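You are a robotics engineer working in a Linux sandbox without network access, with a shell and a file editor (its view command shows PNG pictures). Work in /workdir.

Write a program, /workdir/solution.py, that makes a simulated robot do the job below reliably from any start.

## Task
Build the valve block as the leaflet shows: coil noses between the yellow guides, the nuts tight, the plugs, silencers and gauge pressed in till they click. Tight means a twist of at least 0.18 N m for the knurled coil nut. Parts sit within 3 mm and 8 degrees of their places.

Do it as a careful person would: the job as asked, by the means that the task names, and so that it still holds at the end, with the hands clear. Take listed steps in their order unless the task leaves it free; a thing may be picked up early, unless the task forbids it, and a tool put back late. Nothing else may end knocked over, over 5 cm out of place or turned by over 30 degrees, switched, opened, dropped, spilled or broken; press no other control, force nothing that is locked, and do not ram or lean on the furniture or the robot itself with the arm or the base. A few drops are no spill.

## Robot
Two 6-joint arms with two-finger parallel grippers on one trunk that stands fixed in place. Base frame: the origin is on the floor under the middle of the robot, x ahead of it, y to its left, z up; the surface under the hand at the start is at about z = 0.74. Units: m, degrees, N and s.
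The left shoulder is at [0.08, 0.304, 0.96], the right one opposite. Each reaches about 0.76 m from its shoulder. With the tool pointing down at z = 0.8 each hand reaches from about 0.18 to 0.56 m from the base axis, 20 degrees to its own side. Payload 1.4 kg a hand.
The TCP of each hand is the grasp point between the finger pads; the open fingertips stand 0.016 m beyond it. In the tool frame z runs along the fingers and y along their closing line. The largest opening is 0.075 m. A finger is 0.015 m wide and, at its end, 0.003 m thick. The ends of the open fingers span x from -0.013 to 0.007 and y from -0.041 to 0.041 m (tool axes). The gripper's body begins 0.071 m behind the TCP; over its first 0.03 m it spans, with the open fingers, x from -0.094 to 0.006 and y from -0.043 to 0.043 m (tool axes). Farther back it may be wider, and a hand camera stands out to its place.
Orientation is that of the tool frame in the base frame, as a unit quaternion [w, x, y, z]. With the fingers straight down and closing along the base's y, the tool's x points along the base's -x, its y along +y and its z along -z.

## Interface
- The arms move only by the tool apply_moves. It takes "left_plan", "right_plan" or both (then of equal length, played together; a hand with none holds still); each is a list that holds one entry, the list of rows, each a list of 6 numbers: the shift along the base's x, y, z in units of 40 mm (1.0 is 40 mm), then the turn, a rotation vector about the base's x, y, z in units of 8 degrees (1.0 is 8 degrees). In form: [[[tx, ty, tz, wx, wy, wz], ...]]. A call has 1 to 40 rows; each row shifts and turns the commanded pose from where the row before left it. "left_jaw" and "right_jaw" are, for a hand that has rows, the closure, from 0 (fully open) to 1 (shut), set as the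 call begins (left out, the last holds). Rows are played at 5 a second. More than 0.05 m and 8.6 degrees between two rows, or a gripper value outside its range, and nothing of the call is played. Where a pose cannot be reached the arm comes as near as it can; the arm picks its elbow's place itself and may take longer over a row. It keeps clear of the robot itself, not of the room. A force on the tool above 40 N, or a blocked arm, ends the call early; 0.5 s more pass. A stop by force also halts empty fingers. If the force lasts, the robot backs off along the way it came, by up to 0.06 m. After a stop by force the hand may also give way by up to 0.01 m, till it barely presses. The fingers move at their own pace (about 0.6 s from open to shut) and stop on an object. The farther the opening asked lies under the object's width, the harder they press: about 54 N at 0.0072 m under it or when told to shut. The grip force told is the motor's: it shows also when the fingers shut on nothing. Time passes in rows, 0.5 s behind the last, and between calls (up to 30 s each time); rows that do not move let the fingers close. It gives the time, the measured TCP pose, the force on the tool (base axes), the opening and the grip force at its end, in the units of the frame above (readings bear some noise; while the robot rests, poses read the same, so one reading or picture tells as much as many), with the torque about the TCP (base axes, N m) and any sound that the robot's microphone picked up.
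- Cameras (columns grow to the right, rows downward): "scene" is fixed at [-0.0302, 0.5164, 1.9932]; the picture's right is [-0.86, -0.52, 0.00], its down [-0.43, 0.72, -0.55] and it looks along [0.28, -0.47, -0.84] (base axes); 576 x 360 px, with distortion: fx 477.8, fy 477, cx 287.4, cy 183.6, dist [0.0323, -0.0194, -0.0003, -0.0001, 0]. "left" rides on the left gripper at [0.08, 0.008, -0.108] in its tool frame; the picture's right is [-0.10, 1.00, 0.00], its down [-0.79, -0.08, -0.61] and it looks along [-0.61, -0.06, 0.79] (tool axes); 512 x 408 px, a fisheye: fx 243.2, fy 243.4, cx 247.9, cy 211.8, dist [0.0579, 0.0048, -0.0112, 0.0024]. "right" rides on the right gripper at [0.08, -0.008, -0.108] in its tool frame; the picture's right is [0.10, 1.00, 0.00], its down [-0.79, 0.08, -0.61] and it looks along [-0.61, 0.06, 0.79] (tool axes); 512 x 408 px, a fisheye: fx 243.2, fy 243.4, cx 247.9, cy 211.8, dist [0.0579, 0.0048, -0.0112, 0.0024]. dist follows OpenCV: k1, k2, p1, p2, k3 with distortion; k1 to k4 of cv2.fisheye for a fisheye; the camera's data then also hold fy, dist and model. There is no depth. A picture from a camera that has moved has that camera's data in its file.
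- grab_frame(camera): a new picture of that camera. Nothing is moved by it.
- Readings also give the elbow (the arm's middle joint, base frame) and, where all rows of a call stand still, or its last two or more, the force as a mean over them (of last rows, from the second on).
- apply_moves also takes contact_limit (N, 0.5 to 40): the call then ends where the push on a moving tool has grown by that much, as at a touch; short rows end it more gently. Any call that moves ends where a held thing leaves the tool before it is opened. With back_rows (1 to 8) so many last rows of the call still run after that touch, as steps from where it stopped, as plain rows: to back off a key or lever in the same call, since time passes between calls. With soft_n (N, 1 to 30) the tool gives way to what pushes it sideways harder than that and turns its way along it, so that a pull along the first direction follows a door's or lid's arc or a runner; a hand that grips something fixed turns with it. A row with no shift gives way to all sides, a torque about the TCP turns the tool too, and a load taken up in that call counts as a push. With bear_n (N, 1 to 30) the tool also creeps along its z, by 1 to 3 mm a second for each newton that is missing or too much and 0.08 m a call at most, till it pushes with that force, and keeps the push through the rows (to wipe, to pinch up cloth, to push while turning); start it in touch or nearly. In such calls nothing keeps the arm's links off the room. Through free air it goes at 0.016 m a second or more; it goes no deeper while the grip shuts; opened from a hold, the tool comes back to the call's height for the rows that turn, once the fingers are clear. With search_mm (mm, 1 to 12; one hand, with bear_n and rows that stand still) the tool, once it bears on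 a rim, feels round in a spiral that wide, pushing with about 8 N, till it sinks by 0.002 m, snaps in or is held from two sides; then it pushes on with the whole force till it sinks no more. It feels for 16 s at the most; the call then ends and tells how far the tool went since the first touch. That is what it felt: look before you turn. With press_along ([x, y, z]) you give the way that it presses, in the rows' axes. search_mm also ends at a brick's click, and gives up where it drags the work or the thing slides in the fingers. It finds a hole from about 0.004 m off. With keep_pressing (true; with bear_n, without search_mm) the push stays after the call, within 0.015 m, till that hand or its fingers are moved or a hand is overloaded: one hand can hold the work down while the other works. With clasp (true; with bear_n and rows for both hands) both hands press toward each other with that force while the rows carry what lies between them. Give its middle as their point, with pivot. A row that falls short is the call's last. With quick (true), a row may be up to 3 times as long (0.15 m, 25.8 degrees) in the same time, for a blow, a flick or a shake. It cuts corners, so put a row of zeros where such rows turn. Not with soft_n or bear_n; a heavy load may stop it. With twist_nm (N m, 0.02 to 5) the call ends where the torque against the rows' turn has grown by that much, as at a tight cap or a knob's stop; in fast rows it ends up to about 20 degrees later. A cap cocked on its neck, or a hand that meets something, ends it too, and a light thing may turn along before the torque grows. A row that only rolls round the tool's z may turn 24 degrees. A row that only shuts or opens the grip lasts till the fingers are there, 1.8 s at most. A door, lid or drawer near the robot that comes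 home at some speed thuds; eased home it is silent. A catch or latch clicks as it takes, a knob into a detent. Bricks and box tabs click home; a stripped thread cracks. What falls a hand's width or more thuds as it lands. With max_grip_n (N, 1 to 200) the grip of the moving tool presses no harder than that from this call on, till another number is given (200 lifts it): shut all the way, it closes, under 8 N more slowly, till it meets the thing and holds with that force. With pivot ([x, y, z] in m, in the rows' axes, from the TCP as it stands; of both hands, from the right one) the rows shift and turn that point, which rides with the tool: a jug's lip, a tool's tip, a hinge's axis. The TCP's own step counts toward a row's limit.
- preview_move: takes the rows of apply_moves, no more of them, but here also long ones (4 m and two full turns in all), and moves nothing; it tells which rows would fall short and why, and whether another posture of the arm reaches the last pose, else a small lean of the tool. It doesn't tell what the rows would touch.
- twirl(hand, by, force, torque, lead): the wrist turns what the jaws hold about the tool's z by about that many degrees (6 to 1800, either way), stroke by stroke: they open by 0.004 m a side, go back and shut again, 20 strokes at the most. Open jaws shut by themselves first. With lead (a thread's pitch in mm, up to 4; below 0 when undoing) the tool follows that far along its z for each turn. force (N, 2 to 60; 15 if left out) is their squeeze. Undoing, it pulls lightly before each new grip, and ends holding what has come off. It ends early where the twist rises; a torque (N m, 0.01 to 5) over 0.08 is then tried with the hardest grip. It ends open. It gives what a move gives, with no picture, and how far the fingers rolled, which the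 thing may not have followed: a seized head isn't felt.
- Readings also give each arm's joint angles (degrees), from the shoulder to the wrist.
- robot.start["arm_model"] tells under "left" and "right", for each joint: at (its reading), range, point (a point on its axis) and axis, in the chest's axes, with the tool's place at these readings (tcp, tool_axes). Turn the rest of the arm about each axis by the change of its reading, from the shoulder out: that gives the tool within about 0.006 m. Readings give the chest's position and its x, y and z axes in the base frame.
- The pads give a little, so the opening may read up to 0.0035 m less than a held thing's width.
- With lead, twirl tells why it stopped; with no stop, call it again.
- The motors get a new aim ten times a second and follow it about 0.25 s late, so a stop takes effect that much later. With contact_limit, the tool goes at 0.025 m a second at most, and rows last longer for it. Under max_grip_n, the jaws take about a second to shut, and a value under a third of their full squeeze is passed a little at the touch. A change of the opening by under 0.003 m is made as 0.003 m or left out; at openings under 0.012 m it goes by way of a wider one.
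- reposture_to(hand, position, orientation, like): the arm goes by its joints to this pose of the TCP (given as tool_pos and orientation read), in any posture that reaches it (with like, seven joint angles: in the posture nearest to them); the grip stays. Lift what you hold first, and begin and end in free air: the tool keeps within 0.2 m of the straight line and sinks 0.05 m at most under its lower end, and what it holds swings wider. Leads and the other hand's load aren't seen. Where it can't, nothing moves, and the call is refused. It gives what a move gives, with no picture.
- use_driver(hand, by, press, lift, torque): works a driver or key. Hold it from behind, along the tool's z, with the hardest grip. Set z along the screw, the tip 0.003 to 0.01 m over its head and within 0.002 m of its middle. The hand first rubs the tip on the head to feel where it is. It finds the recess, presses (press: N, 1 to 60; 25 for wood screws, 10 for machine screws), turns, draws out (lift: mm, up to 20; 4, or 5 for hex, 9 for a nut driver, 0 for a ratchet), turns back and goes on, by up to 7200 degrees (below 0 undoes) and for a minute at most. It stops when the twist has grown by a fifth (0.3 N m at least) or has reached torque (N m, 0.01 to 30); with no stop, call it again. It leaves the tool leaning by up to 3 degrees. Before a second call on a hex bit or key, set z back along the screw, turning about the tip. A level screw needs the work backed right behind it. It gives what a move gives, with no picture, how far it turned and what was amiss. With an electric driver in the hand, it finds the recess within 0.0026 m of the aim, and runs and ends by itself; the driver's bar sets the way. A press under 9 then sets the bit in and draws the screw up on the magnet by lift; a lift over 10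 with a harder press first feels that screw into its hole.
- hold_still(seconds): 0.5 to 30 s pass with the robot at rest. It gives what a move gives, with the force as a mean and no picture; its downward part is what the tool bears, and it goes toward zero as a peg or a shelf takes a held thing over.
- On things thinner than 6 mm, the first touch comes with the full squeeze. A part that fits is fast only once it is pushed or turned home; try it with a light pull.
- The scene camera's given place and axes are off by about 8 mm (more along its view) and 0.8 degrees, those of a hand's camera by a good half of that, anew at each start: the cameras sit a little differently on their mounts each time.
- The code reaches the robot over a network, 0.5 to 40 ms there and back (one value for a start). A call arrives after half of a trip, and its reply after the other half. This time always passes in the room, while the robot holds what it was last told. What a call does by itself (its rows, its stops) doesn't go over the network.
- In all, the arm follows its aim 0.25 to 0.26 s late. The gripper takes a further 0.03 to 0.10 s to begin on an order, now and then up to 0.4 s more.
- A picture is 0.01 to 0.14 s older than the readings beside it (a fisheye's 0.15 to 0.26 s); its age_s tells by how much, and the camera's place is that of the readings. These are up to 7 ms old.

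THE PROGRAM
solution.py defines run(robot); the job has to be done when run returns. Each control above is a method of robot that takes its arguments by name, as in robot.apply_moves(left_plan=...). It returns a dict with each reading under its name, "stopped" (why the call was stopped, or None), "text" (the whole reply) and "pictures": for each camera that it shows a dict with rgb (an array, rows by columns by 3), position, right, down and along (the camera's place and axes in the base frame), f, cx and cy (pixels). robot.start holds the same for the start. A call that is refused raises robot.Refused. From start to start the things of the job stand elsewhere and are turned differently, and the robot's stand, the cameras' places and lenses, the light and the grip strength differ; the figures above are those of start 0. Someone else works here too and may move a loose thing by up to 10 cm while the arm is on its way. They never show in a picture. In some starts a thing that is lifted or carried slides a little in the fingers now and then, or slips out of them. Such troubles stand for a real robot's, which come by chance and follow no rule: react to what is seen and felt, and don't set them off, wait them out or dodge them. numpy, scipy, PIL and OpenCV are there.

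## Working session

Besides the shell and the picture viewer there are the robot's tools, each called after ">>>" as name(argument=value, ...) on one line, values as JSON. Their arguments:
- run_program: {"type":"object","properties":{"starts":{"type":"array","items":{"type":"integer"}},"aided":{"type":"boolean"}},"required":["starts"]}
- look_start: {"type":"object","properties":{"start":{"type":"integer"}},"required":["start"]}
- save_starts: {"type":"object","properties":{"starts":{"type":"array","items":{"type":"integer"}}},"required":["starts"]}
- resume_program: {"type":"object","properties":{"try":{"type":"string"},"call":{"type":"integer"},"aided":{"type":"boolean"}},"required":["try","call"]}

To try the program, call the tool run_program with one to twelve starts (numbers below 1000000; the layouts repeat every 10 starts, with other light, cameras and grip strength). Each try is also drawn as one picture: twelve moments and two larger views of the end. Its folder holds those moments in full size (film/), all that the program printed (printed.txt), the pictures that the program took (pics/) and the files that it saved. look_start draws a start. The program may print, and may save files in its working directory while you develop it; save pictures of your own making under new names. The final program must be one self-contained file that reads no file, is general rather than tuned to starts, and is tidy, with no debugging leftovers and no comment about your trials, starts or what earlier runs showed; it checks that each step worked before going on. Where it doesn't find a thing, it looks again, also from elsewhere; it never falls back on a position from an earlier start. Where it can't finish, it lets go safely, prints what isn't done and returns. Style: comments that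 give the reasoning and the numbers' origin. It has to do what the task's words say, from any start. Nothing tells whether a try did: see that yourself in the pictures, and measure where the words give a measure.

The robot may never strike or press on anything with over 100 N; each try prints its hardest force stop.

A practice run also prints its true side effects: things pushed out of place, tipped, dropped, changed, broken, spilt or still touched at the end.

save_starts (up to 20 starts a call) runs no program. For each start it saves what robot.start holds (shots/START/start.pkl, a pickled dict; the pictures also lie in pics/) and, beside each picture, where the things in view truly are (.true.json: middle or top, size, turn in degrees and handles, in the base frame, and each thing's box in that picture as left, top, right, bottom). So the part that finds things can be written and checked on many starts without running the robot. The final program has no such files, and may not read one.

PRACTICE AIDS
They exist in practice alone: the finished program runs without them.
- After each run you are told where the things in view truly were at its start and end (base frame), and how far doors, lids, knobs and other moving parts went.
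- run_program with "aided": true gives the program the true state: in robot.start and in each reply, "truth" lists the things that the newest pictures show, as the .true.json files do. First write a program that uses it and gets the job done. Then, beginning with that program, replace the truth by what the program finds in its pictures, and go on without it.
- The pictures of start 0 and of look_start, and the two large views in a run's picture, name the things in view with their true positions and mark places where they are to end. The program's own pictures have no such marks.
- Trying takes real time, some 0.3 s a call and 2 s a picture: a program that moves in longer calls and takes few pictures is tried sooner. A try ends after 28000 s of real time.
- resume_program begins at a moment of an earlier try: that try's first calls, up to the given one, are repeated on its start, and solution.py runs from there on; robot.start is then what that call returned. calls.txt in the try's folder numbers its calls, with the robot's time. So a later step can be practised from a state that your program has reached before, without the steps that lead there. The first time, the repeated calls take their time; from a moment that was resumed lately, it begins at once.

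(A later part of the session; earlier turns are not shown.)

```bash
cd /workdir && ls -la . src dev && wc -l src/*.py
```

```text
.:
total 80
drwxr-xr-x  8 agent agent  4096 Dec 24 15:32 .
drwxr-xr-x 22 root  root   4096 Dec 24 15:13 ..
drwxr-xr-x  2 agent agent  4096 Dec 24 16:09 dev
drwxr-xr-x  2 agent agent  4096 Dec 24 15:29 pics
drwxr-xr-x 24 agent agent  4096 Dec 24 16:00 runs
drwxr-xr-x 22 agent agent  4096 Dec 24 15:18 shots
-rw-r--r--  1 agent agent 41659 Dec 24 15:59 solution.py
drwxr-xr-x  2 agent agent  4096 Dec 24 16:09 src
drwxr-xr-x  3 agent agent  4096 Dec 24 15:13 start0

dev:
total 6412
drwxr-xr-x 2 agent agent    4096 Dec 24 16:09 .
drwxr-xr-x 8 agent agent    4096 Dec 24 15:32 ..
-rw-r--r-- 1 agent agent    5145 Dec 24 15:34 MP.pkl
-rw-r--r-- 1 agent agent    3802 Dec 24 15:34 P10.pkl
-rw-r--r-- 1 agent agent    1294 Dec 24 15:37 PP.pkl
-rw-r--r-- 1 agent agent    1024 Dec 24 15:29 a1.py
-rw-r--r-- 1 agent agent    4018 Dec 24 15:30 ba0.py
-rw-r--r-- 1 agent agent    1582 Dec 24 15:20 base0.py
-rw-r--r-- 1 agent agent    1913 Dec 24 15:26 base1.py
-rw-r--r-- 1 agent agent     325 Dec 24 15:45 build.py
-rw-r--r-- 1 agent agent    6277 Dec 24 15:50 e1.pkl
-rw-r--r-- 1 agent agent    1966 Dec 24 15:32 fing0.py
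-rw-r--r-- 1 agent agent    2190 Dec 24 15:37 fing1.py
-rw-r--r-- 1 agent agent    3375 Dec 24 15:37 fing2.py
-rw-r--r-- 1 agent agent  318775 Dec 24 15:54 fits.pkl
-rw-r--r-- 1 agent agent    4382 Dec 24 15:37 hand.pkl
-rw-r--r-- 1 agent agent     234 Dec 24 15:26 ids.txt
-rw-r--r-- 1 agent agent    1010 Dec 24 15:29 kin0.py
-rw-r--r-- 1 agent agent     848 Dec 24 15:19 lay.py
-rw-r--r-- 1 agent agent    1734 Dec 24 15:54 lib.py
-rw-r--r-- 1 agent agent 2182522 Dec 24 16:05 m.png
-rw-r--r-- 1 agent agent    6295 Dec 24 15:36 models.py
-rw-r--r-- 1 agent agent     647 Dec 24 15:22 mont.py
-rw-r--r-- 1 agent agent    6693 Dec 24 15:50 mounts.pkl
-rw-r--r-- 1 agent agent     718 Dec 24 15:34 t1.py
-rw-r--r-- 1 agent agent     194 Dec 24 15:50 t10.py
-rw-r--r-- 1 agent agent    1136 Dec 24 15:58 t11.py
-rw-r--r-- 1 agent agent    1677 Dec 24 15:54 t12.py
-rw-r--r-- 1 agent agent    1555 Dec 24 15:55 t13.py
-rw-r--r-- 1 agent agent    1555 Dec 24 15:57 t14.py
-rw-r--r-- 1 agent agent     771 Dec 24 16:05 t15.py
-rw-r--r-- 1 agent agent    2373 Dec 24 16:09 t16.py
-rw-r--r-- 1 agent agent     747 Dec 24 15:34 t2.py
-rw-r--r-- 1 agent agent    1356 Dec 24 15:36 t3.py
-rw-r--r-- 1 agent agent     178 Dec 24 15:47 t4.py
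-rw-r--r-- 1 agent agent     864 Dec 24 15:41 t5.py
-rw-r--r-- 1 agent agent    1176 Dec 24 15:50 t6.py
-rw-r--r-- 1 agent agent    1100 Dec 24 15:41 t7.py
-rw-r--r-- 1 agent agent     360 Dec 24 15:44 t8.py
-rw-r--r-- 1 agent agent     772 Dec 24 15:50 t9.py
-rw-r--r-- 1 agent agent    2931 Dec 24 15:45 x1.py
-rw-r--r-- 1 agent agent    2224 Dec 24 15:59 x2.py
-rw-r--r-- 1 agent agent    1639 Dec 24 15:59 xa.py
-rw-r--r-- 1 agent agent 2136520 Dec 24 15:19 z.png
-rw-r--r-- 1 agent agent     218 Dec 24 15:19 z.py
-rw-r--r-- 1 agent agent 1730122 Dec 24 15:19 z2.png

src:
total 84
drwxr-xr-x 2 agent agent  4096 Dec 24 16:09 .
drwxr-xr-x 8 agent agent  4096 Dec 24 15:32 ..
-rw-r--r-- 1 agent agent  2254 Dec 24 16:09 10_geom.py
-rw-r--r-- 1 agent agent 17623 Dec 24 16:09 20_vision.py
-rw-r--r-- 1 agent agent  4597 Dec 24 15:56 25_search.py
-rw-r--r-- 1 agent agent  3661 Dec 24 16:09 30_things.py
-rw-r--r-- 1 agent agent  6027 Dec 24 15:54 40_kinematics.py
-rw-r--r-- 1 agent agent  4362 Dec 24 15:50 45_hand.py
-rw-r--r-- 1 agent agent  5734 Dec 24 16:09 50_arm.py
-rw-r--r-- 1 agent agent 12532 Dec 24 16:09 60_world.py
   99 src/10_geom.py
  336 src/20_vision.py
   86 src/25_search.py
   68 src/30_things.py
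  116 src/40_kinematics.py
   75 src/45_hand.py
  117 src/50_arm.py
  222 src/60_world.py
 1119 total
```

```bash
cd /workdir && cat src/10_geom.py src/20_vision.py
```

```text
import functools
import itertools

import cv2
import numpy as np
from scipy.linalg import block_diag
from scipy.spatial.transform import Rotation

# ---------------------------------------------------------------------------
# Geometry.  Lengths are in mm and poses are 4x4 matrices; metres appear only
# where the robot is spoken to.
# ---------------------------------------------------------------------------

UP = np.array([0.0, 0.0, 1.0])
DEG = np.pi / 180


def rotation(vector):
    return cv2.Rodrigues(np.asarray(vector, float))[0]


def rotation_vector(matrix):
    return Rotation.from_matrix(matrix).as_rotvec()


def pose(position=(0, 0, 0), matrix=None):
    out = np.eye(4)
    out[:3, 3] = position
    if matrix is not None:
        out[:3, :3] = matrix
    return out


def upright(x, y, z, yaw=0.0):
    return pose((x, y, z), rotation(UP * yaw))


def inverse(p):
    return np.linalg.inv(p)


def carry(p, points):
    return np.asarray(points, float) @ p[:3, :3].T + p[:3, 3]


def nudge(six):
    """The pose of a shift (first three) and a rotation vector (last three)."""
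    return pose(six[:3], rotation(six[3:6]))


def as_six(p):
    return np.r_[p[:3, 3], rotation_vector(p[:3, :3])]


def shifted(p, shift):
    return pose(shift) @ p


def turned(p, vector, about):
    """The pose p, turned by a rotation vector about a point (outer frame)."""
    r = rotation(vector)
    return pose(about - r @ about, r) @ p


def moved(p, six):
    """The pose p, shifted and turned about its own origin along the outer axes."""
    return pose(p[:3, 3] + six[:3], rotation(six[3:6]) @ p[:3, :3])


def difference(p, q):
    """The six numbers that move q to p."""
    return np.r_[p[:3, 3] - q[:3, 3], rotation_vector(p[:3, :3] @ q[:3, :3].T)]


def blend(p, q, share):
    """The pose this share of the straight way from p to q."""
    return moved(p, share * difference(q, p))


def yaw_of(p):
    return np.arctan2(p[1, 0] - p[0, 1], p[0, 0] + p[1, 1])


def lean_of(p):
    return np.arccos(np.clip(p[2, 2], -1, 1))


def wrap(angle, period=2 * np.pi):
    return (angle + period / 2) % period - period / 2


def norm(v):
    return np.linalg.norm(v, axis=-1)


def unit(v):
    return v / np.maximum(norm(v), 1e-9)[..., None]


# ---------------------------------------------------------------------------
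# Pictures, and things modelled as boxes and upright cylinders.
# ---------------------------------------------------------------------------

# Measured in pictures balanced on the bench top: each material's colour (RGB) from above
# and as a wall, and the spread of its tones (see `tones`).
COLOURS = {
    "bench": ((108, 145, 176), (108, 145, 176), (0.22, 0.04, 0.02)),
    "alu": ((140, 145, 149), (71, 79, 83), (0.25, 0.04, 0.02)),
    "steel": ((102, 112, 116), (65, 72, 75), (0.3, 0.06, 0.02)),
    "plate": ((65, 70, 74), (37, 50, 62), (0.22, 0.04, 0.02)),
    "grey": ((110, 117, 125), (55, 64, 70), (0.22, 0.04, 0.02)),
    "black": ((48, 51, 54), (18, 21, 23), (0.22, 0.05, 0.02)),
    "hole": ((8, 8, 7), (8, 8, 7), (0.3, 0.35, 0.1)),
    "yellow": ((165, 141, 70), (76, 69, 32), (0.28, 0.2, 0.07)),
    "brass": ((120, 105, 55), (59, 53, 29), (0.28, 0.25, 0.08)),
    "blue": ((54, 84, 156), (16, 31, 62), (0.28, 0.2, 0.03)),
    "orange": ((192, 106, 51), (105, 58, 29), (0.22, 0.22, 0.06)),
    "white": ((198, 204, 206), (122, 132, 133), (0.22, 0.04, 0.02)),
    "label": ((130, 135, 138), (71, 77, 80), (0.3, 0.04, 0.02)),
    "lamp": ((185, 173, 127), (185, 173, 127), (0.25, 0.2, 0.05)),
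}
MATERIALS = list(COLOURS)
PALETTE, WALL_PALETTE, TONE_SPREAD = (np.array(column, float) for column in zip(*COLOURS.values()))
# Brightness and two colour differences; colour edges are the most telling ones.
OPPONENT = np.array([[0.33, 0.34, 0.33], [0.8, 0.0, -0.8], [-0.5, 1.0, -0.5]])
QUARTER_TURN = np.array([[0.0, 1.0], [-1.0, 0.0]])


class View:
    """One picture with its lens; `pose` is the camera's place in the world."""

    def __init__(self, picture, gain=None):
        self.focal = np.array([picture["f"], picture["fy"]])
        self.centre = np.array([picture["cx"], picture["cy"]])
        self.dist = np.array(picture["dist"], float)
        self.pose = pose(1000 * np.array(picture["position"]), Rotation.from_matrix(
            np.c_[picture["right"], picture["down"], picture["along"]]).as_matrix())
        rgb = picture["rgb"].astype(np.float32)
        rows, columns = np.indices(rgb.shape[:2])
        # The fisheye's corners are black beyond this radius.
        self.free = np.hypot(columns - self.centre[0], rows - self.centre[1]) < 276
        self.gain = self._balance(rgb) if gain is None else gain
        self.rgb = cv2.GaussianBlur(rgb, (0, 0), 0.6) * self.gain
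        self.image = self.rgb @ OPPONENT.T.astype(np.float32)

    def _balance(self, rgb):
        """Gains that give the bench, the largest bluish area, its standard colour."""
        pixels = cv2.blur(rgb, (5, 5))[::4, ::4][self.free[::4, ::4]] + 1
        blueness = np.log(pixels[:, 2] / pixels[:, 0])
        light = pixels[:, 2] > 0.5 * np.percentile(pixels[:, 2], 80)
        bench = pixels[light & (np.abs(blueness - np.percentile(blueness[light], 85)) < 0.12)]
        return (PALETTE[0] / np.median(bench[bench[:, 2] >= np.median(bench[:, 2])], axis=0)).astype(np.float32)

    def _bent(self, angle):
        k, square = self.dist, angle * angle
        return angle * (1 + square * (k[0] + square * (k[1] + square * (k[2] + square * k[3]))))

    def project_local(self, points):
        radius = np.maximum(np.hypot(points[..., 0], points[..., 1]), 1e-9)
        angle = np.minimum(np.arctan2(radius, points[..., 2]), 1.4)
        return points[..., :2] * (self._bent(angle) / radius)[..., None] * self.focal + self.centre

    def project(self, points):
        return self.project_local(carry(inverse(self.pose), points))

    def rays(self, pixels):
        """World directions of these pixels."""
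        flat = (np.asarray(pixels, float) - self.centre) / self.focal
        radius = np.maximum(norm(flat), 1e-9)
        angles = np.linspace(0, 1.4, 400)
        angle = np.interp(radius, self._bent(angles), angles)
        local = np.concatenate([flat * (np.sin(angle) / radius)[..., None], np.cos(angle)[..., None]], -1)
        return local @ self.pose[:3, :3].T

    def on_level(self, pixels, height):
        rays = self.rays(pixels)
        eye = self.pose[:3, 3]
        return eye + rays * ((height - eye[2]) / np.minimum(rays[..., 2], -0.02))[..., None]

    def sees(self, pixels):
        """Whether these pixels lie in the picture and are not hidden by the hand."""
        u, v = np.rint(pixels[..., 0]).astype(int), np.rint(pixels[..., 1]).astype(int)
        rows, columns = self.free.shape
        inside = (u >= 2) & (u < columns - 2) & (v >= 2) & (v < rows - 2)
        return inside & self.free[np.clip(v, 0, rows - 1), np.clip(u, 0, columns - 1)]

    def sample(self, pixels, image=None):
        image = self.image if image is None else image
        flat = pixels.reshape(-1, 2).astype(np.float32)
        # cv2.remap wants a map with short sides.
        grid = np.resize(flat, (len(flat) // 1024 + 1, 1024, 2))
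        values = cv2.remap(image, grid, None, cv2.INTER_LINEAR, borderMode=cv2.BORDER_REPLICATE)
        return values.reshape(-1, *image.shape[2:])[:len(flat)].reshape(*pixels.shape[:-1], *image.shape[2:])


def box(x, y, z, material):
    return (False, (x[0], y[0], z[0]), (x[1], y[1], z[1]), material)


def slab(x, y, half_x, half_y, z, material):
    return box((x - half_x, x + half_x), (y - half_y, y + half_y), z, material)


def rod(x, y, radius, z, material):
    return (True, (x - radius, y - radius, z[0]), (x + radius, y + radius, z[1]), material)


def mark(height):
    """The z range of a flat marking, such as the mouth of a bore."""
    return (height - 0.05, height + 0.05)


class Shape:
    """A union of boxes and upright cylinders."""

    def __init__(self, solids):
        self.round = np.array([s[0] for s in solids])
        self.low = np.array([s[1] for s in solids], float)
        self.high = np.array([s[2] for s in solids], float)
        self.material = np.array([MATERIALS.index(s[3]) for s in solids])
        self.middle, self.half = (self.low + self.high) / 2, (self.high - self.low) / 2
        self.height = self.high[:, 2].max()
        self.radius = np.where(self.round, norm(self.middle[:, :2]) + self.half[:, 0],
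                               norm(np.abs(self.middle[:, :2]) + self.half[:, :2])).max()
        self.bound = np.hypot(self.radius, self.height / 2)
        self.corners = np.array(list(itertools.product(*zip(self.low.min(0), self.high.max(0)))))
        self._lay_edges()

    def _lay_edges(self):
        """Points along all edges, as (solid, place in its unit box, direction)."""
        rows = []
        for i, half in enumerate(self.half):
            thin = half < 0.2
            if self.round[i]:
                count = int(np.clip(half[0] * 3, 12, 40))
                for a in np.arange(count) * 2 * np.pi / count:
                    rows += [(i, np.cos(a), np.sin(a), z, -np.sin(a), np.cos(a), 0) for z in (1, -1)[:2 - thin[2]]]
                continue
            for axis in np.flatnonzero(~thin):
                b, c = (axis + 1) % 3, (axis + 2) % 3
                count = int(np.clip(half[axis] * 0.7, 2, 10) + half[axis] / 8)
                for sb in (1, -1)[:2 - thin[b]]:
                    for sc in (1, -1)[:2 - thin[c]]:
                        for along in (np.arange(count) + 1) * 2 / (count + 1) - 1:
                            place = np.zeros(3)
                            place[[axis, b, c]] = along, sb, sc
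                            rows.append((i, *place, *np.eye(3)[axis]))
        self._edges = np.array(rows, float)

    def edges(self, eye):
        """Edge points with their directions, the cylinders' outlines from `eye` included."""
        rows = [self._edges]
        for i in np.flatnonzero(self.round & (self.half[:, 2] > 1)):
            to_eye = eye[:2] - self.middle[i, :2]
            spread = np.arccos(min(self.half[i, 0] / max(norm(to_eye), 1e-6), 1))
            count = int(np.clip(self.half[i, 2] * 0.8, 1, 10))
            for a in np.arctan2(to_eye[1], to_eye[0]) + np.array([-spread, spread]):
                rows.append([(i, np.cos(a), np.sin(a), z, 0, 0, 1)
                             for z in (np.arange(count) + 1) * 2 / (count + 1) - 1])
        rows = np.vstack(rows)
        solid = rows[:, 0].astype(int)
        return self.middle[solid] + rows[:, 1:4] * self.half[solid], rows[:, 4:], solid

    def cast(self, eye, rays):
        """Distance, material and surface normal where the rays first meet the shape."""
        rays = np.where(np.abs(rays) < 1e-9, 1e-9, rays)
        a, b = (self.low - eye)[None] / rays[:, None], (self.high - eye)[None] / rays[:, None]
        enter, leave = np.minimum(a, b), np.maximum(a, b)
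        if self.round.any():
            offset = eye[:2] - self.middle[self.round, :2]
            flat = (rays[:, :2] ** 2).sum(1)[:, None]
            mid = -(rays[:, :2] @ offset.T) / flat
            square = mid ** 2 - ((offset ** 2).sum(1) - self.half[self.round, 0] ** 2) / flat
            chord = np.where(square > 0, np.sqrt(np.abs(square)), -1e6)
            enter[:, self.round, :2] = (mid - chord)[..., None]
            leave[:, self.round, :2] = (mid + chord)[..., None]
        near = np.maximum(np.maximum(enter[..., 0], enter[..., 1]), enter[..., 2])
        far = np.minimum(np.minimum(leave[..., 0], leave[..., 1]), leave[..., 2])
        near[(near > far) | (near < 0)] = np.inf
        solid, each = near.argmin(1), np.arange(len(rays))
        distance = near[each, solid]
        axis = enter[each, solid].argmax(1)
        normal = -np.eye(3)[axis] * np.sign(rays)
        wall = self.round[solid] & (axis < 2) & np.isfinite(distance)
        normal[wall] = unit((eye + rays[wall] * distance[wall, None] - self.middle[solid[wall]]) * (1, 1, 0))
        return distance, self.material[solid], normal

    def clearance(self, points):
        """Distance from each point to the shape; below zero inside it."""
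        offset = np.abs(points[:, None] - self.middle)
        gap = offset - self.half
        gap[:, self.round, 0] = norm(offset[:, self.round, :2]) - self.half[self.round, 0]
        gap[:, self.round, 1] = -1e3
        return (norm(np.maximum(gap, 0)) + np.minimum(gap.max(2), 0)).min(1)


class Body:
    """A shape at a place in the world."""

    def __init__(self, name, shape, place):
        self.name, self.shape, self.pose = name, shape, place
        self.state = "loose"

    @property
    def position(self):
        return self.pose[:3, 3]


def cast(view, bodies, rays):
    """Distance, material, normal and body number that these rays from the camera meet."""
    eye = view.pose[:3, 3]
    distance = np.full(len(rays), np.inf)
    material, owner = np.zeros(len(rays), int), np.full(len(rays), -1)
    normal = np.tile(UP, (len(rays), 1))
    for number, body in enumerate(bodies):
        to_middle = carry(body.pose, UP * body.shape.height / 2) - eye
        near = np.flatnonzero(norm(np.cross(rays, to_middle)) < body.shape.bound)
        if not len(near):
            continue
        turn = body.pose[:3, :3]
        d, m, n = body.shape.cast((eye - body.position) @ turn, rays[near] @ turn)
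        first = d < distance[near]
        hit = near[first]
        distance[hit], material[hit], normal[hit], owner[hit] = d[first], m[first], n[first] @ turn.T, number
    return distance, material, normal, owner


def shaded(material, normal):
    """Expected colour: the light comes from above, so walls are darker than tops."""
    up = np.clip(normal[:, 2:], 0, 1)
    return PALETTE[material] * up + WALL_PALETTE[material] * (1 - up)


def visible_edges(view, body, scene):
    """The body's edge points that the camera sees, each with the colour step expected across it."""
    eye = view.pose[:3, 3]
    local, along, solid = body.shape.edges(carry(inverse(body.pose), eye))
    points = carry(body.pose, local)
    pixels = view.project(points)
    keep = np.flatnonzero(view.sees(pixels))
    keep = keep[cast(view, scene, unit(points[keep] - eye))[0] > norm(points[keep] - eye) - 0.4]
    local, along, solid, points, pixels = local[keep], along[keep], solid[keep], points[keep], pixels[keep]
    tangent = view.project(points + 0.5 * along @ body.pose[:3, :3].T) - pixels
    across = unit(tangent) @ QUARTER_TURN
    (d0, m0, n0, _), (d1, m1, n1, _) = (cast(view, scene, view.rays(pixels + s * across)) for s in (-1.3, 1.3))
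    step = (shaded(m1, n1) - shaded(m0, n0)) @ OPPONENT.T
    # Where two flush faces of one material meet there is nothing to see.
    flush = (m0 == m1) & ((n0 * n1).sum(1) > 0.9) & (np.abs(np.minimum(d0, 1e4) - np.minimum(d1, 1e4)) < 8)
    keep = ~flush & (norm(tangent) > 0.12)
    # The sign of a step between like greys depends on the lamps, so it is left open.
    step[(m0 == m1) | (norm(step) < 35)] = 0
    return local[keep], along[keep], step[keep], solid[keep]


def seek_edges(view, pixels, across, step, reach):
    """How far each expected edge lies from its pixel, along `across`, and how clear it is (0 to 1)."""
    offsets = np.arange(-np.ceil(reach) - 1.5, np.ceil(reach) + 1.6, 0.5)
    line = pixels[:, None] + offsets[:, None] * across[:, None]
    beside = across[:, None, ::-1] * (1, -1)
    profile = sum(view.sample(line + s * beside) for s in (-1, 0, 1)) / 3
    slope = profile[:, 4:] - profile[:, :-4]
    size = norm(slope)
    agree = (slope * unit(step)[:, None]).sum(2)
    score = np.where(norm(step)[:, None] > 0, np.maximum(agree, 0) ** 2 / (size + 1e-6), 0.6 * size)
    level = (profile[:, 4:, 0] + profile[:, :-4, 0]) / 2 + 40
    left, mid, right = score[:, :-2], score[:, 1:-1], score[:, 2:]
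    clear = (mid / level[:, 1:-1]) * ((mid >= left) & (mid > right) & view.sees(line[:, 3:-3]))
    best = (np.sqrt(clear) * np.exp(-0.5 * (offsets[3:-3] / (0.8 * reach)) ** 2)).argmax(1)
    at = np.arange(len(best)), best
    fine = 0.25 * (left[at] - right[at]) / np.minimum(left[at] - 2 * mid[at] + right[at], -1e-6)
    return offsets[3:-3][best] + np.clip(fine, -0.3, 0.3), np.clip((clear[at] - 0.03) / 0.15, 0, 1)


def edge_terms(view, points, along, step, reach):
    """Pixel misses of world edge points, their clearness, and pixels per mm of motion."""
    pixels = view.project(points)
    across = unit(view.project(points + 0.5 * along) - pixels) @ QUARTER_TURN
    miss, clear = seek_edges(view, pixels, across, step, reach)
    gain = np.stack([((view.project(points + 0.1 * e) - pixels) * across).sum(1) * 10 for e in np.eye(3)], 1)
    return miss, clear, gain


def robust_step(rows, miss, clear, reach, prior, offset):
    """Least squares for the edge misses, with outliers weighted down and a Gaussian prior."""
    change = np.zeros(rows.shape[1])
    for width in np.geomspace(reach, max(0.3 * reach, 0.6), 5):
        # Neighbouring points share their errors, so each counts as one of 1 px.
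        weight = clear / (1 + ((miss - rows @ change) / width) ** 2) ** 2
        information = rows.T @ (rows * weight[:, None])
        change = np.linalg.solve(information + prior, rows.T @ (weight * miss) - prior @ offset)
    return change, information


def spread(shift=(0, 0, 0), degrees=(0, 0, 0), axes=np.eye(3)):
    """The covariance of a pose with these deviations along and about the given axes."""
    both = block_diag(axes, axes)
    return both @ np.diag(np.r_[np.maximum(shift, 1e-3), np.maximum(degrees, 1e-3) * DEG] ** 2) @ both.T


FIXED = spread()


def fit(view, scene, free, camera_covariance=None, reaches=(6, 4, 2.5, 1.5, 1.5)):
    """Move bodies, and the camera if it is given a covariance, till their edges match the picture.

    `free` maps each body to be matched to the covariance of its place, in its own axes.
    Gives each body's share of edge points that were found, the number that were looked
    for, and what the picture tells about the camera's place (an information matrix).
    """
    bodies = list(free)
    prior = block_diag(*(np.linalg.inv(covariance) for covariance in
                         (FIXED if camera_covariance is None else camera_covariance, *free.values())))
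    offset = np.zeros(len(prior))
    for stage, reach in enumerate(reaches):
        if stage % 2 == 0:
            edges = [visible_edges(view, body, scene) for body in bodies]
        rows, misses, clears = [], [], []
        for number, (body, (local, along, step, _)) in enumerate(zip(bodies, edges)):
            points, turn = carry(body.pose, local), body.pose[:3, :3]
            miss, clear, gain = edge_terms(view, points, along @ turn.T, step, reach)
            row = np.zeros((len(miss), len(prior)))
            row[:, :6] = -np.c_[gain, np.cross(points - view.pose[:3, 3], gain)]
            row[:, 6 * number + 6:6 * number + 12] = np.c_[gain @ turn, np.cross(local, gain @ turn)]
            rows.append(row), misses.append(miss), clears.append(clear)
        change, information = robust_step(np.vstack(rows), np.concatenate(misses), np.concatenate(clears),
                                          reach, prior, offset)
        offset += change
        view.pose = moved(view.pose, change[:6])
        for number, body in enumerate(bodies):
            body.pose = body.pose @ nudge(change[6 * number + 6:6 * number + 12])
    count = {body: len(miss) for body, miss in zip(bodies, misses)}
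    share = {body: ((np.abs(miss - row @ change) < 0.9) & (clear > 0.15)).sum() / max(len(miss), 1)
             for body, row, miss, clear in zip(bodies, rows, misses, clears)}
    rest = information[6:, 6:] + prior[6:, 6:]
    return share, count, information[:6, :6] - information[:6, 6:] @ np.linalg.solve(rest, information[6:, :6])
```

```bash
cd /workdir && cat src/25_search.py src/30_things.py src/40_kinematics.py src/45_hand.py
```

```text
# ---------------------------------------------------------------------------
# Finding things by their colours.  Edges give a place to a fraction of a
# millimetre, but only from nearby; colours find it from anywhere.
# ---------------------------------------------------------------------------

def tones(rgb):
    """Brightness and two colour ratios as logarithms, so that shade changes only the first."""
    log = np.log(rgb + 15)
    return np.stack([log.mean(-1), log[..., 0] - log[..., 2], log[..., 1] - (log[..., 0] + log[..., 2]) / 2], -1)


# A surface is a material seen either as a wall (even number) or from above (odd).
SURFACE_TONES = tones(np.stack([WALL_PALETTE, PALETTE], 1).reshape(-1, 3))
# Walls take on some of the bench's blue.
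SURFACE_SPREAD = np.stack([np.maximum(TONE_SPREAD, (0, 0.08, 0.025)), TONE_SPREAD], 1).reshape(-1, 3)


def surface_of(material, normal):
    return 2 * material + (normal[..., 2] > 0.5)


def likeness(tone, surface):
    """The density of these tones on that surface; long tails allow for glints and shadows."""
    spread = SURFACE_SPREAD[surface]
    return (1 + (((tone - SURFACE_TONES[surface]) / spread) ** 2).sum(-1) / 8) ** -5.5 / spread.prod(-1)


def commonness(tone):
    """The density of these tones on any surface at all."""
    return np.mean([likeness(tone, s) for s in range(len(SURFACE_TONES))], axis=0) + 2


def search(view, scene, shape, places, reach, cell, count=4):
    """The best matches, as (score, pose), of the shape shifted level from any of these poses.

    The picture is flattened onto the level of the shape's middle, where a shift of the
    thing is a shift of its image.  `scene` is what else is known to be there.  The score
    is the mean gain in log likelihood over the thing's pixels, times their area in mm^2.
    """
    eye = view.pose[:3, 3]
    middle = np.mean([carry(p, UP * shape.height / 2) for p in places], axis=0)
    corners = np.vstack([carry(p, shape.corners) for p in places])
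    if eye[2] < corners[:, 2].max() + 15:
        return []
    cover = eye + (corners - eye) * ((middle[2] - eye[2]) / (corners[:, 2:] - eye[2])) - middle
    half, slide = np.ceil(np.abs(cover[:, :2]).max(0) / cell).astype(int) + 3, int(np.ceil(reach / cell))
    x, y = (np.arange(-n - slide, n + slide + 1) * cell for n in half)
    ground = middle + np.stack([*np.meshgrid(x, y, indexing="ij"), np.zeros((len(x), len(y)))], -1)
    pixels, rays = view.project(ground), unit(ground - eye)
    tone, seen = tones(view.sample(pixels, view.rgb)), view.sees(pixels)
    depth, material, normal, _ = cast(view, scene, rays.reshape(-1, 3))
    known, common = likeness(tone, surface_of(material, normal).reshape(seen.shape)), commonness(tone)
    seen &= depth.reshape(seen.shape) > norm(ground - eye) - 1.5 * shape.bound

    @functools.lru_cache(None)
    def evidence(surface):
        """Without the thing, a pixel shows the known scene or something unknown, at even odds."""
        like = known if surface is None else likeness(tone, surface)
        return (np.log((0.9 * like + 0.1 * common) / (0.5 * known + 0.5 * common)) * seen).astype(np.float32)

    window = rays[slide:len(x) - slide, slide:len(y) - slide]
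    matches = []
    for place in places:
        turn = place[:3, :3]
        distance, material, normal = shape.cast((eye - place[:3, 3]) @ turn, window.reshape(-1, 3) @ turn)
        inside = np.isfinite(distance).reshape(window.shape[:2]).astype(np.uint8)
        surfaces = surface_of(material, normal @ turn.T).reshape(inside.shape)
        masks = {s: inside * (surfaces == s) for s in np.unique(surfaces[inside > 0])}
        masks[None] = cv2.dilate(inside, np.ones((7, 7))) - cv2.dilate(inside, np.ones((3, 3)))
        score = sum(cv2.matchTemplate(evidence(s), mask.astype(np.float32), cv2.TM_CCORR) for s, mask in masks.items())
        peaks = np.argwhere(score == cv2.dilate(score, np.ones((7, 7))))
        for i, j in peaks[np.argsort(-score[tuple(peaks.T)])[:count]]:
            matches.append((score[i, j] * cell ** 2, shifted(place, ((i - slide) * cell, (j - slide) * cell, 0))))
    return sorted(matches, key=lambda match: -match[0])


def distinct(matches, distance, angle, count):
    """The best matches that differ from each other in place or in turn."""
    kept = []
    for score, place in matches:
        gaps = [difference(place, other) for _, other in kept]
        if all(norm(gap[:3]) > distance or norm(gap[3:]) > angle for gap in gaps):
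            kept.append((score, place))
            if len(kept) == count:
                break
    return kept
# ---------------------------------------------------------------------------
# The things of the job, measured from close-up pictures.  Each has its origin
# in the middle of its foot; a coil has it on the axis of its bore.
# ---------------------------------------------------------------------------

VALVES = (-58.0, 0.0, 58.0)      # x of the three valves along the manifold
STEM_Y, SOCKET_Y = 26.2, -38.0
EXHAUSTS = ((118.3, 3.1), (118.3, 43.1))
GAUGE_PORT = (-118.1, 22.1)
NESTS = (-60.0, 0.0, 60.0)       # x of the places along a holder
HOLDER_PLATE = slab(0, 0, 88, 64, (1.5, 10), "grey")
LEAFLET_ON_STAND = pose((0, 0, 6), rotation((0, 30 * DEG, 0)))
BENCH_TOP = 740.0


def well(x, y, outer, inner, z, material):
    """The four walls of a rectangular socket."""
    mid, half = np.add(outer, inner) / 2, np.subtract(outer, inner) / 2
    return ([slab(x + s * mid[0], y, half[0], outer[1], z, material) for s in (-1, 1)]
            + [slab(x, y + s * mid[1], outer[0], half[1], z, material) for s in (-1, 1)])


def manifold_solids():
    solids = [slab(0, 0, 150, 66, (0, 10), "plate"),
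              box((-86.9, 86.9), (-57.1, -10.6), (10, 41), "grey"),
              box((-94.4, 94.4), (-10.6, 56.5), (10, 40.7), "alu"),
              box((-137.5, 137.5), (-10.6, 56.5), (10, 32.5), "alu"),
              rod(*GAUGE_PORT, 9.5, (32.5, 44.3), "brass"), rod(*GAUGE_PORT, 9.5, (44.3, 47), "black"),
              rod(*GAUGE_PORT, 6, mark(47), "hole")]
    solids += [rod(x, -43.1, 4, mark(13.1), "alu") for x in (-125.1, 125.1)]
    for port in EXHAUSTS:
        solids += [rod(*port, 8.5, (32.5, 45.7), "brass"), rod(*port, 8.6, (45.7, 46.2), "blue"),
                   rod(*port, 3.85, mark(46.2), "hole")]
    for x in VALVES:
        solids += [box((x - 15.7, x + 15.7), (-8.3, 53.5), (40.7, 62.7), "alu"),
                   rod(x, STEM_Y, 4.7, (62.7, 87.4), "steel"), rod(x, STEM_Y, 4.2, (87.4, 101.4), "steel")]
        solids += [slab(x + s * 10.2, 4.6, 2.25, 4.8, (62.7, 71.3), "yellow") for s in (-1, 1)]
        solids += [rod(x + s * 10, 49, 1.3, mark(63), "hole") for s in (-1, 1)]
        solids += well(x, SOCKET_Y, (10.3, 7.3), (7.3, 4.3), (41, 49.3), "black")
    return solids


def fittings_holder_solids():
    solids = [HOLDER_PLATE]
    for x in NESTS:
        solids += well(x, -35.8, (11, 8), (8.2, 5.1), (10, 17.8), "grey")
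        solids.append(rod(x, 30.5, 9.2 if x > 0 else 8.3, (10, 24.5), "grey"))
    return solids


SHAPES = {
    "manifold": Shape(manifold_solids()),
    "fittings holder": Shape(fittings_holder_solids()),
    "solenoid holder": Shape([HOLDER_PLATE] + [rod(x, -35.5, 3.6, (10, 18), "grey") for x in NESTS]),
    "holder": Shape([HOLDER_PLATE]),
    "leaflet": Shape([slab(1, 0, 1, 211, (0, 302), "white")]),
    "coil": Shape([box((-12, 12), (-15.2, 14.8), (0, 29.5), "black"), box((-6.9, 6.9), (-27.7, -15.2), (1, 21.8), "grey"),
                   rod(0, 0, 4.95, mark(29.5), "hole")]
                  + [box(mark(s * 12), (-10.5, 10.5), (6.9, 24), "label") for s in (-1, 1)]),
    "nut": Shape([rod(0, 0, 12.8, (5.2, 16.3), "yellow"), rod(0, 0, 6.1, (0, 5.2), "yellow"),
                  rod(0, 0, 4.3, mark(16.3), "hole")]),
    "plug": Shape([slab(0, 0, 10.5, 7.7, (8, 26.8), "orange"), slab(0, 0, 7.2, 4.2, (0, 8), "black"),
                   rod(0, 0, 3, mark(28.4), "lamp")]),
    "silencer": Shape([rod(0, 0, 7.8, (19.4, 45), "white"), rod(0, 0, 7.9, (14.4, 19.4), "blue"),
                       rod(0, 0, 3.7, (0, 14.4), "blue")]),
    "gauge": Shape([rod(0, 0, 19.7, (24, 42.5), "black"), rod(0, 0, 18, mark(42.5), "white"),
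                    rod(0, 0, 6, (0, 24), "brass")]),
}
# ---------------------------------------------------------------------------
# The arm's geometry.  Joint angles (rad) are: azimuth, three pitches, the
# wrist's lean out of the arm's plane, and the roll.  Everything takes stacks.
# ---------------------------------------------------------------------------

# From robot.start["arm_model"]: link lengths, the forearm's kink, and the TCP
# as seen from the point where the last two axes cross.
SHOULDER_OUT, UPPER_ARM, FOREARM, WRIST_DROP, KINK = 20.0, 264.0, 252.2, 74.0, 13.76 * DEG
TCP_FROM_WRIST = np.array([44.0, 0.0, 166.0])
JOINT_LOW = np.array([-140, -88, 2, -88, -88, -118]) * DEG
JOINT_HIGH = np.array([140, 118, 175, 88, 88, 118]) * DEG


def _plane(azimuth):
    c, s = np.cos(azimuth), np.sin(azimuth)
    return np.stack([c, s, 0 * c], -1), np.stack([-s, c, 0 * c], -1)


def _pitched(out, pitch):
    return out * np.sin(pitch)[..., None] + UP * np.cos(pitch)[..., None]


def forward(shoulder, q):
    """The tool's pose, and a point on each joint's axis with its direction."""
    q = np.moveaxis(np.asarray(q, float), -1, 0)
    out, side = _plane(q[0])
    pitch = q[1] + q[2] + q[3]
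    root = shoulder + SHOULDER_OUT * out
    elbow = root + UPPER_ARM * _pitched(out, q[1])
    knuckle = elbow + FOREARM * _pitched(out, q[1] + q[2] - KINK)
    ahead, back = _pitched(out, pitch), _pitched(out, pitch + np.pi / 2)
    wrist = knuckle + WRIST_DROP * ahead
    z = ahead * np.cos(q[4])[..., None] + side * np.sin(q[4])[..., None]
    x = back * np.cos(q[5])[..., None] + np.cross(z, back) * np.sin(q[5])[..., None]
    tool = np.zeros(q.shape[1:] + (4, 4))
    tool[..., :3, :] = np.stack([x, np.cross(z, x), z, wrist + TCP_FROM_WRIST[0] * x + TCP_FROM_WRIST[2] * z], -1)
    tool[..., 3, 3] = 1
    points = np.stack([shoulder + 0 * out, root, elbow, knuckle, wrist, wrist], -2)
    return tool, points, np.stack([UP + 0 * out, side, side, side, -back, z], -2)


def joints_for(shoulder, tool):
    """Elbow-up joint angles for tool poses; out of reach, the elbow's is beyond its range."""
    x, z = tool[..., :3, 0], tool[..., :3, 2]
    wrist = tool[..., :3, 3] - tool[..., :3, :3] @ TCP_FROM_WRIST - shoulder
    azimuth = np.arctan2(wrist[..., 1], wrist[..., 0])
    out, side = _plane(azimuth)
    lean = np.arcsin(np.clip((z * side).sum(-1), -1, 1))
    pitch = np.arctan2((z * out).sum(-1), z[..., 2]) % (2 * np.pi)
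    back = _pitched(out, pitch + np.pi / 2)
    roll = np.arctan2((x * np.cross(z, back)).sum(-1), (x * back).sum(-1))
    span = wrist - SHOULDER_OUT * out - WRIST_DROP * _pitched(out, pitch)
    cosine = ((span ** 2).sum(-1) - UPPER_ARM ** 2 - FOREARM ** 2) / (2 * UPPER_ARM * FOREARM)
    bend = np.arccos(np.clip(cosine, -1, 1)) - np.maximum(cosine - 1, 0)
    upper = (np.arctan2((span * out).sum(-1), span[..., 2])
             - np.arctan2(FOREARM * np.sin(bend), UPPER_ARM + FOREARM * np.cos(bend)))
    return np.stack([azimuth, upper, bend + KINK, pitch - upper - bend - KINK, lean, roll], -1)


def jacobian(points, axes, at):
    """Shift of the point `at` (first three rows) and turn (last three) per radian of each joint."""
    return np.swapaxes(np.concatenate([np.cross(axes, at[..., None, :] - points), axes], -1), -1, -2)


class Calibration:
    """Where the tool truly is for given joint readings, learnt from what the camera sees.

    The readings' error is nearly all a constant offset of each joint, together with a shift
    and lean of the whole arm.  About 0.7 mm and 0.15 degrees remain, which `local` takes
    up around the place of the last picture.
    """

    PRIOR = np.r_[np.array([8, 2, 2, 3, 3, 3]) * DEG, 40, 40, 8, 0.7 * DEG, 0.7 * DEG]
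    REMAINDER = np.diag(np.r_[[0.8] * 3, [0.17 * DEG] * 3] ** 2)

    def __init__(self, shoulder, mount):
        self.shoulder, self.mount = shoulder, mount
        self.error, self.covariance = np.zeros(11), np.diag(self.PRIOR ** 2)
        self.base, self.local = np.eye(4), np.eye(4)
        self.sightings = []

    def tool(self, q):
        return self.local @ self.base @ forward(self.shoulder, q + self.error[:6])[0]

    def joints(self, tool):
        return joints_for(self.shoulder, inverse(self.local @ self.base) @ tool) - self.error[:6]

    def _camera(self, q):
        """The camera's pose without `local`, and how it moves with each error."""
        tool, points, axes = forward(self.shoulder, q + self.error[:6])
        camera = tool @ self.mount
        lean = jacobian(np.tile(self.shoulder, (2, 1)), np.eye(3)[:2], camera[:3, 3])
        return self.base @ camera, np.c_[jacobian(points, axes, camera[:3, 3]), np.eye(6)[:, :3], lean]

    def camera(self, q):
        """The camera's likeliest pose and its covariance."""
        camera, rows = self._camera(q)
        return self.local @ camera, rows @ self.covariance @ rows.T + self.REMAINDER

    def learn(self, q, camera, information):
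        """Take in a camera pose that a picture gave, and fit the errors to all such sightings."""
        weight = information @ np.linalg.inv(np.eye(6) + self.REMAINDER @ information)
        # Near repeats tell nothing new; the newest stands for them.
        self.sightings = [s for s in self.sightings if np.abs(s[0] - q).max() > 4 * DEG] + [(q, camera, weight)]
        for _ in range(3):
            normal = np.diag(self.PRIOR ** -2)
            gradient = -normal @ self.error
            for joints, seen, weight in self.sightings:
                expected, rows = self._camera(joints)
                miss = difference(seen, expected)
                trust = weight / (1 + miss @ weight @ miss / 200) if len(self.sightings) > 4 else weight
                normal, gradient = normal + rows.T @ trust @ rows, gradient + rows.T @ trust @ miss
            self.covariance = np.linalg.inv(normal)
            self.error = self.error + self.covariance @ gradient
            self.base = shifted(turned(np.eye(4), np.r_[self.error[9:], 0], self.shoulder), self.error[6:9])
        self.local = camera @ inverse(self._camera(q)[0])
# ---------------------------------------------------------------------------
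# The hand as its own camera sees it.  Figures are the right hand's, in the tool
# frame, measured from pictures at several openings; the left is its mirror image.
# ---------------------------------------------------------------------------

FULL_OPENING = 75.0
# Corners of a finger, with y counted outward from its pad.
TIP, KNEE = np.array([7.38, 2.73, 15.5]), np.array([7.4, 7.51, -11.66])
HIP, ROOT = np.array([7.87, 24.48, -53.9]), np.array([9.97, 22.57, -62.22])
BACK_TIP, BACK_ROOT = np.array([-4.98, -0.46, 13.19]), np.array([-52.25, 2.36, -38.28])
# Edges of the open gripper's rack and housing that show between the fingers.
HOUSING_EDGES = np.array([[[9.38, -6.39, -64.82], [9.21, -24.59, -64.69]],
                          [[7.45, -2.67, -73.77], [5.51, -2.5, -70.16]],
                          [[1.01, 9.33, -70.64], [1.96, -1.84, -71.12]]])


def on_finger(points, opening, finger):
    return (np.asarray(points, float) + (0, opening / 2, 0)) * (1, finger, 1)


def between(a, b, count):
    return a + np.linspace(0, 1, count)[:, None] * (np.asarray(b) - a)


def hand_outline(mirror):
    """Points on the open hand's outline, with directions such that the dark side is the same."""
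    lines = [(*edge, count, 1) for edge, count in zip(HOUSING_EDGES, (8, 4, 6))]
    for finger in (1, -1):
        tip, knee, hip, root, back, heel = on_finger([TIP, KNEE, HIP, ROOT, BACK_TIP, BACK_ROOT], FULL_OPENING, finger)
        lines += [(tip, knee, 8, -finger), (knee, hip, 10, -finger), (hip, root, 3, -finger),
                  (0.85 * heel + 0.15 * back, back, 12, -finger)]
    flip = np.array([1, mirror, 1])
    return (np.vstack([between(a, b, count + 2)[1:-1] for a, b, count, _ in lines]) * flip,
            np.vstack([np.tile(unit(b - a) * sense * mirror, (count, 1)) for a, b, count, sense in lines]) * flip)


def find_mount(pictures, nominal, mirror):
    """The camera's true pose in the tool frame, from where the open fingers show in its pictures."""
    views = [View(picture) for picture in pictures]
    points, along = hand_outline(mirror)
    steps = np.arange(-12, 12.1, 1.5)
    shifts = np.stack(np.meshgrid(steps, steps, steps), -1).reshape(-1, 3)
    contrast = 0
    for view in views:
        view.pose = nominal
        across = unit(view.project(points + 0.5 * along) - view.project(points)) @ QUARTER_TURN
        pixels, light = view.project(points - shifts[:, None]), np.log(view.image[..., 0] + 10)
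        contrast += np.clip(view.sample(pixels + 2.5 * across, light) - view.sample(pixels - 2.5 * across, light),
                            -0.2, 0.5).mean(1)
    offset = np.r_[shifts[contrast.argmax()], 0, 0, 0]
    # The mounts scatter by about 4 mm and half a degree.
    prior = np.diag(1 / np.array([4, 4, 4, 0.008, 0.008, 0.008]) ** 2)
    for reach in (5, 3, 2, 1.5, 1.5):
        terms = []
        for view in views:
            view.pose = moved(nominal, offset)
            terms.append(edge_terms(view, points, along, np.tile([80.0, 0, 0], (len(points), 1)), reach))
        miss, clear, gain = (np.concatenate(term) for term in zip(*terms))
        rows = -np.c_[gain, np.cross(np.tile(points, (len(views), 1)) - views[0].pose[:3, 3], gain)]
        offset = offset + robust_step(rows, miss, 4 * clear / len(views), reach, prior, offset)[0]
    return moved(nominal, offset)


def hide_hand(view, mount, opening):
    """Take the hand's own pixels, and a rim of 2 px, out of what the view may use."""
    waist = np.array([-28, 1, KNEE[2]])
    pieces = [[(10, y, z) for y in (-62, 62) for z in (-62, -140)] + [(-94, y, -62) for y in (-62, 62)]]
    for finger in (1, -1):
        pieces += [on_finger([TIP, KNEE, TIP * (1, 0, 1), KNEE * (1, 0, 1), BACK_TIP + (0, 0, 2.5), waist], opening, finger),
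                   on_finger([KNEE, HIP, ROOT, KNEE * (1, 0, 1), ROOT * (1, 0, 1), waist, (-74, 3, ROOT[2])], opening, finger)]
    hand = np.zeros(view.free.shape, np.uint8)
    for corners in map(np.array, pieces):
        points = np.vstack([between(a, b, 5) for a in corners for b in corners])
        cv2.fillConvexPoly(hand, cv2.convexHull(np.rint(view.project_local(carry(inverse(mount), points))).astype(np.int32)), 1)
    view.free &= cv2.dilate(hand, cv2.getStructuringElement(cv2.MORPH_ELLIPSE, (5, 5))) == 0
```

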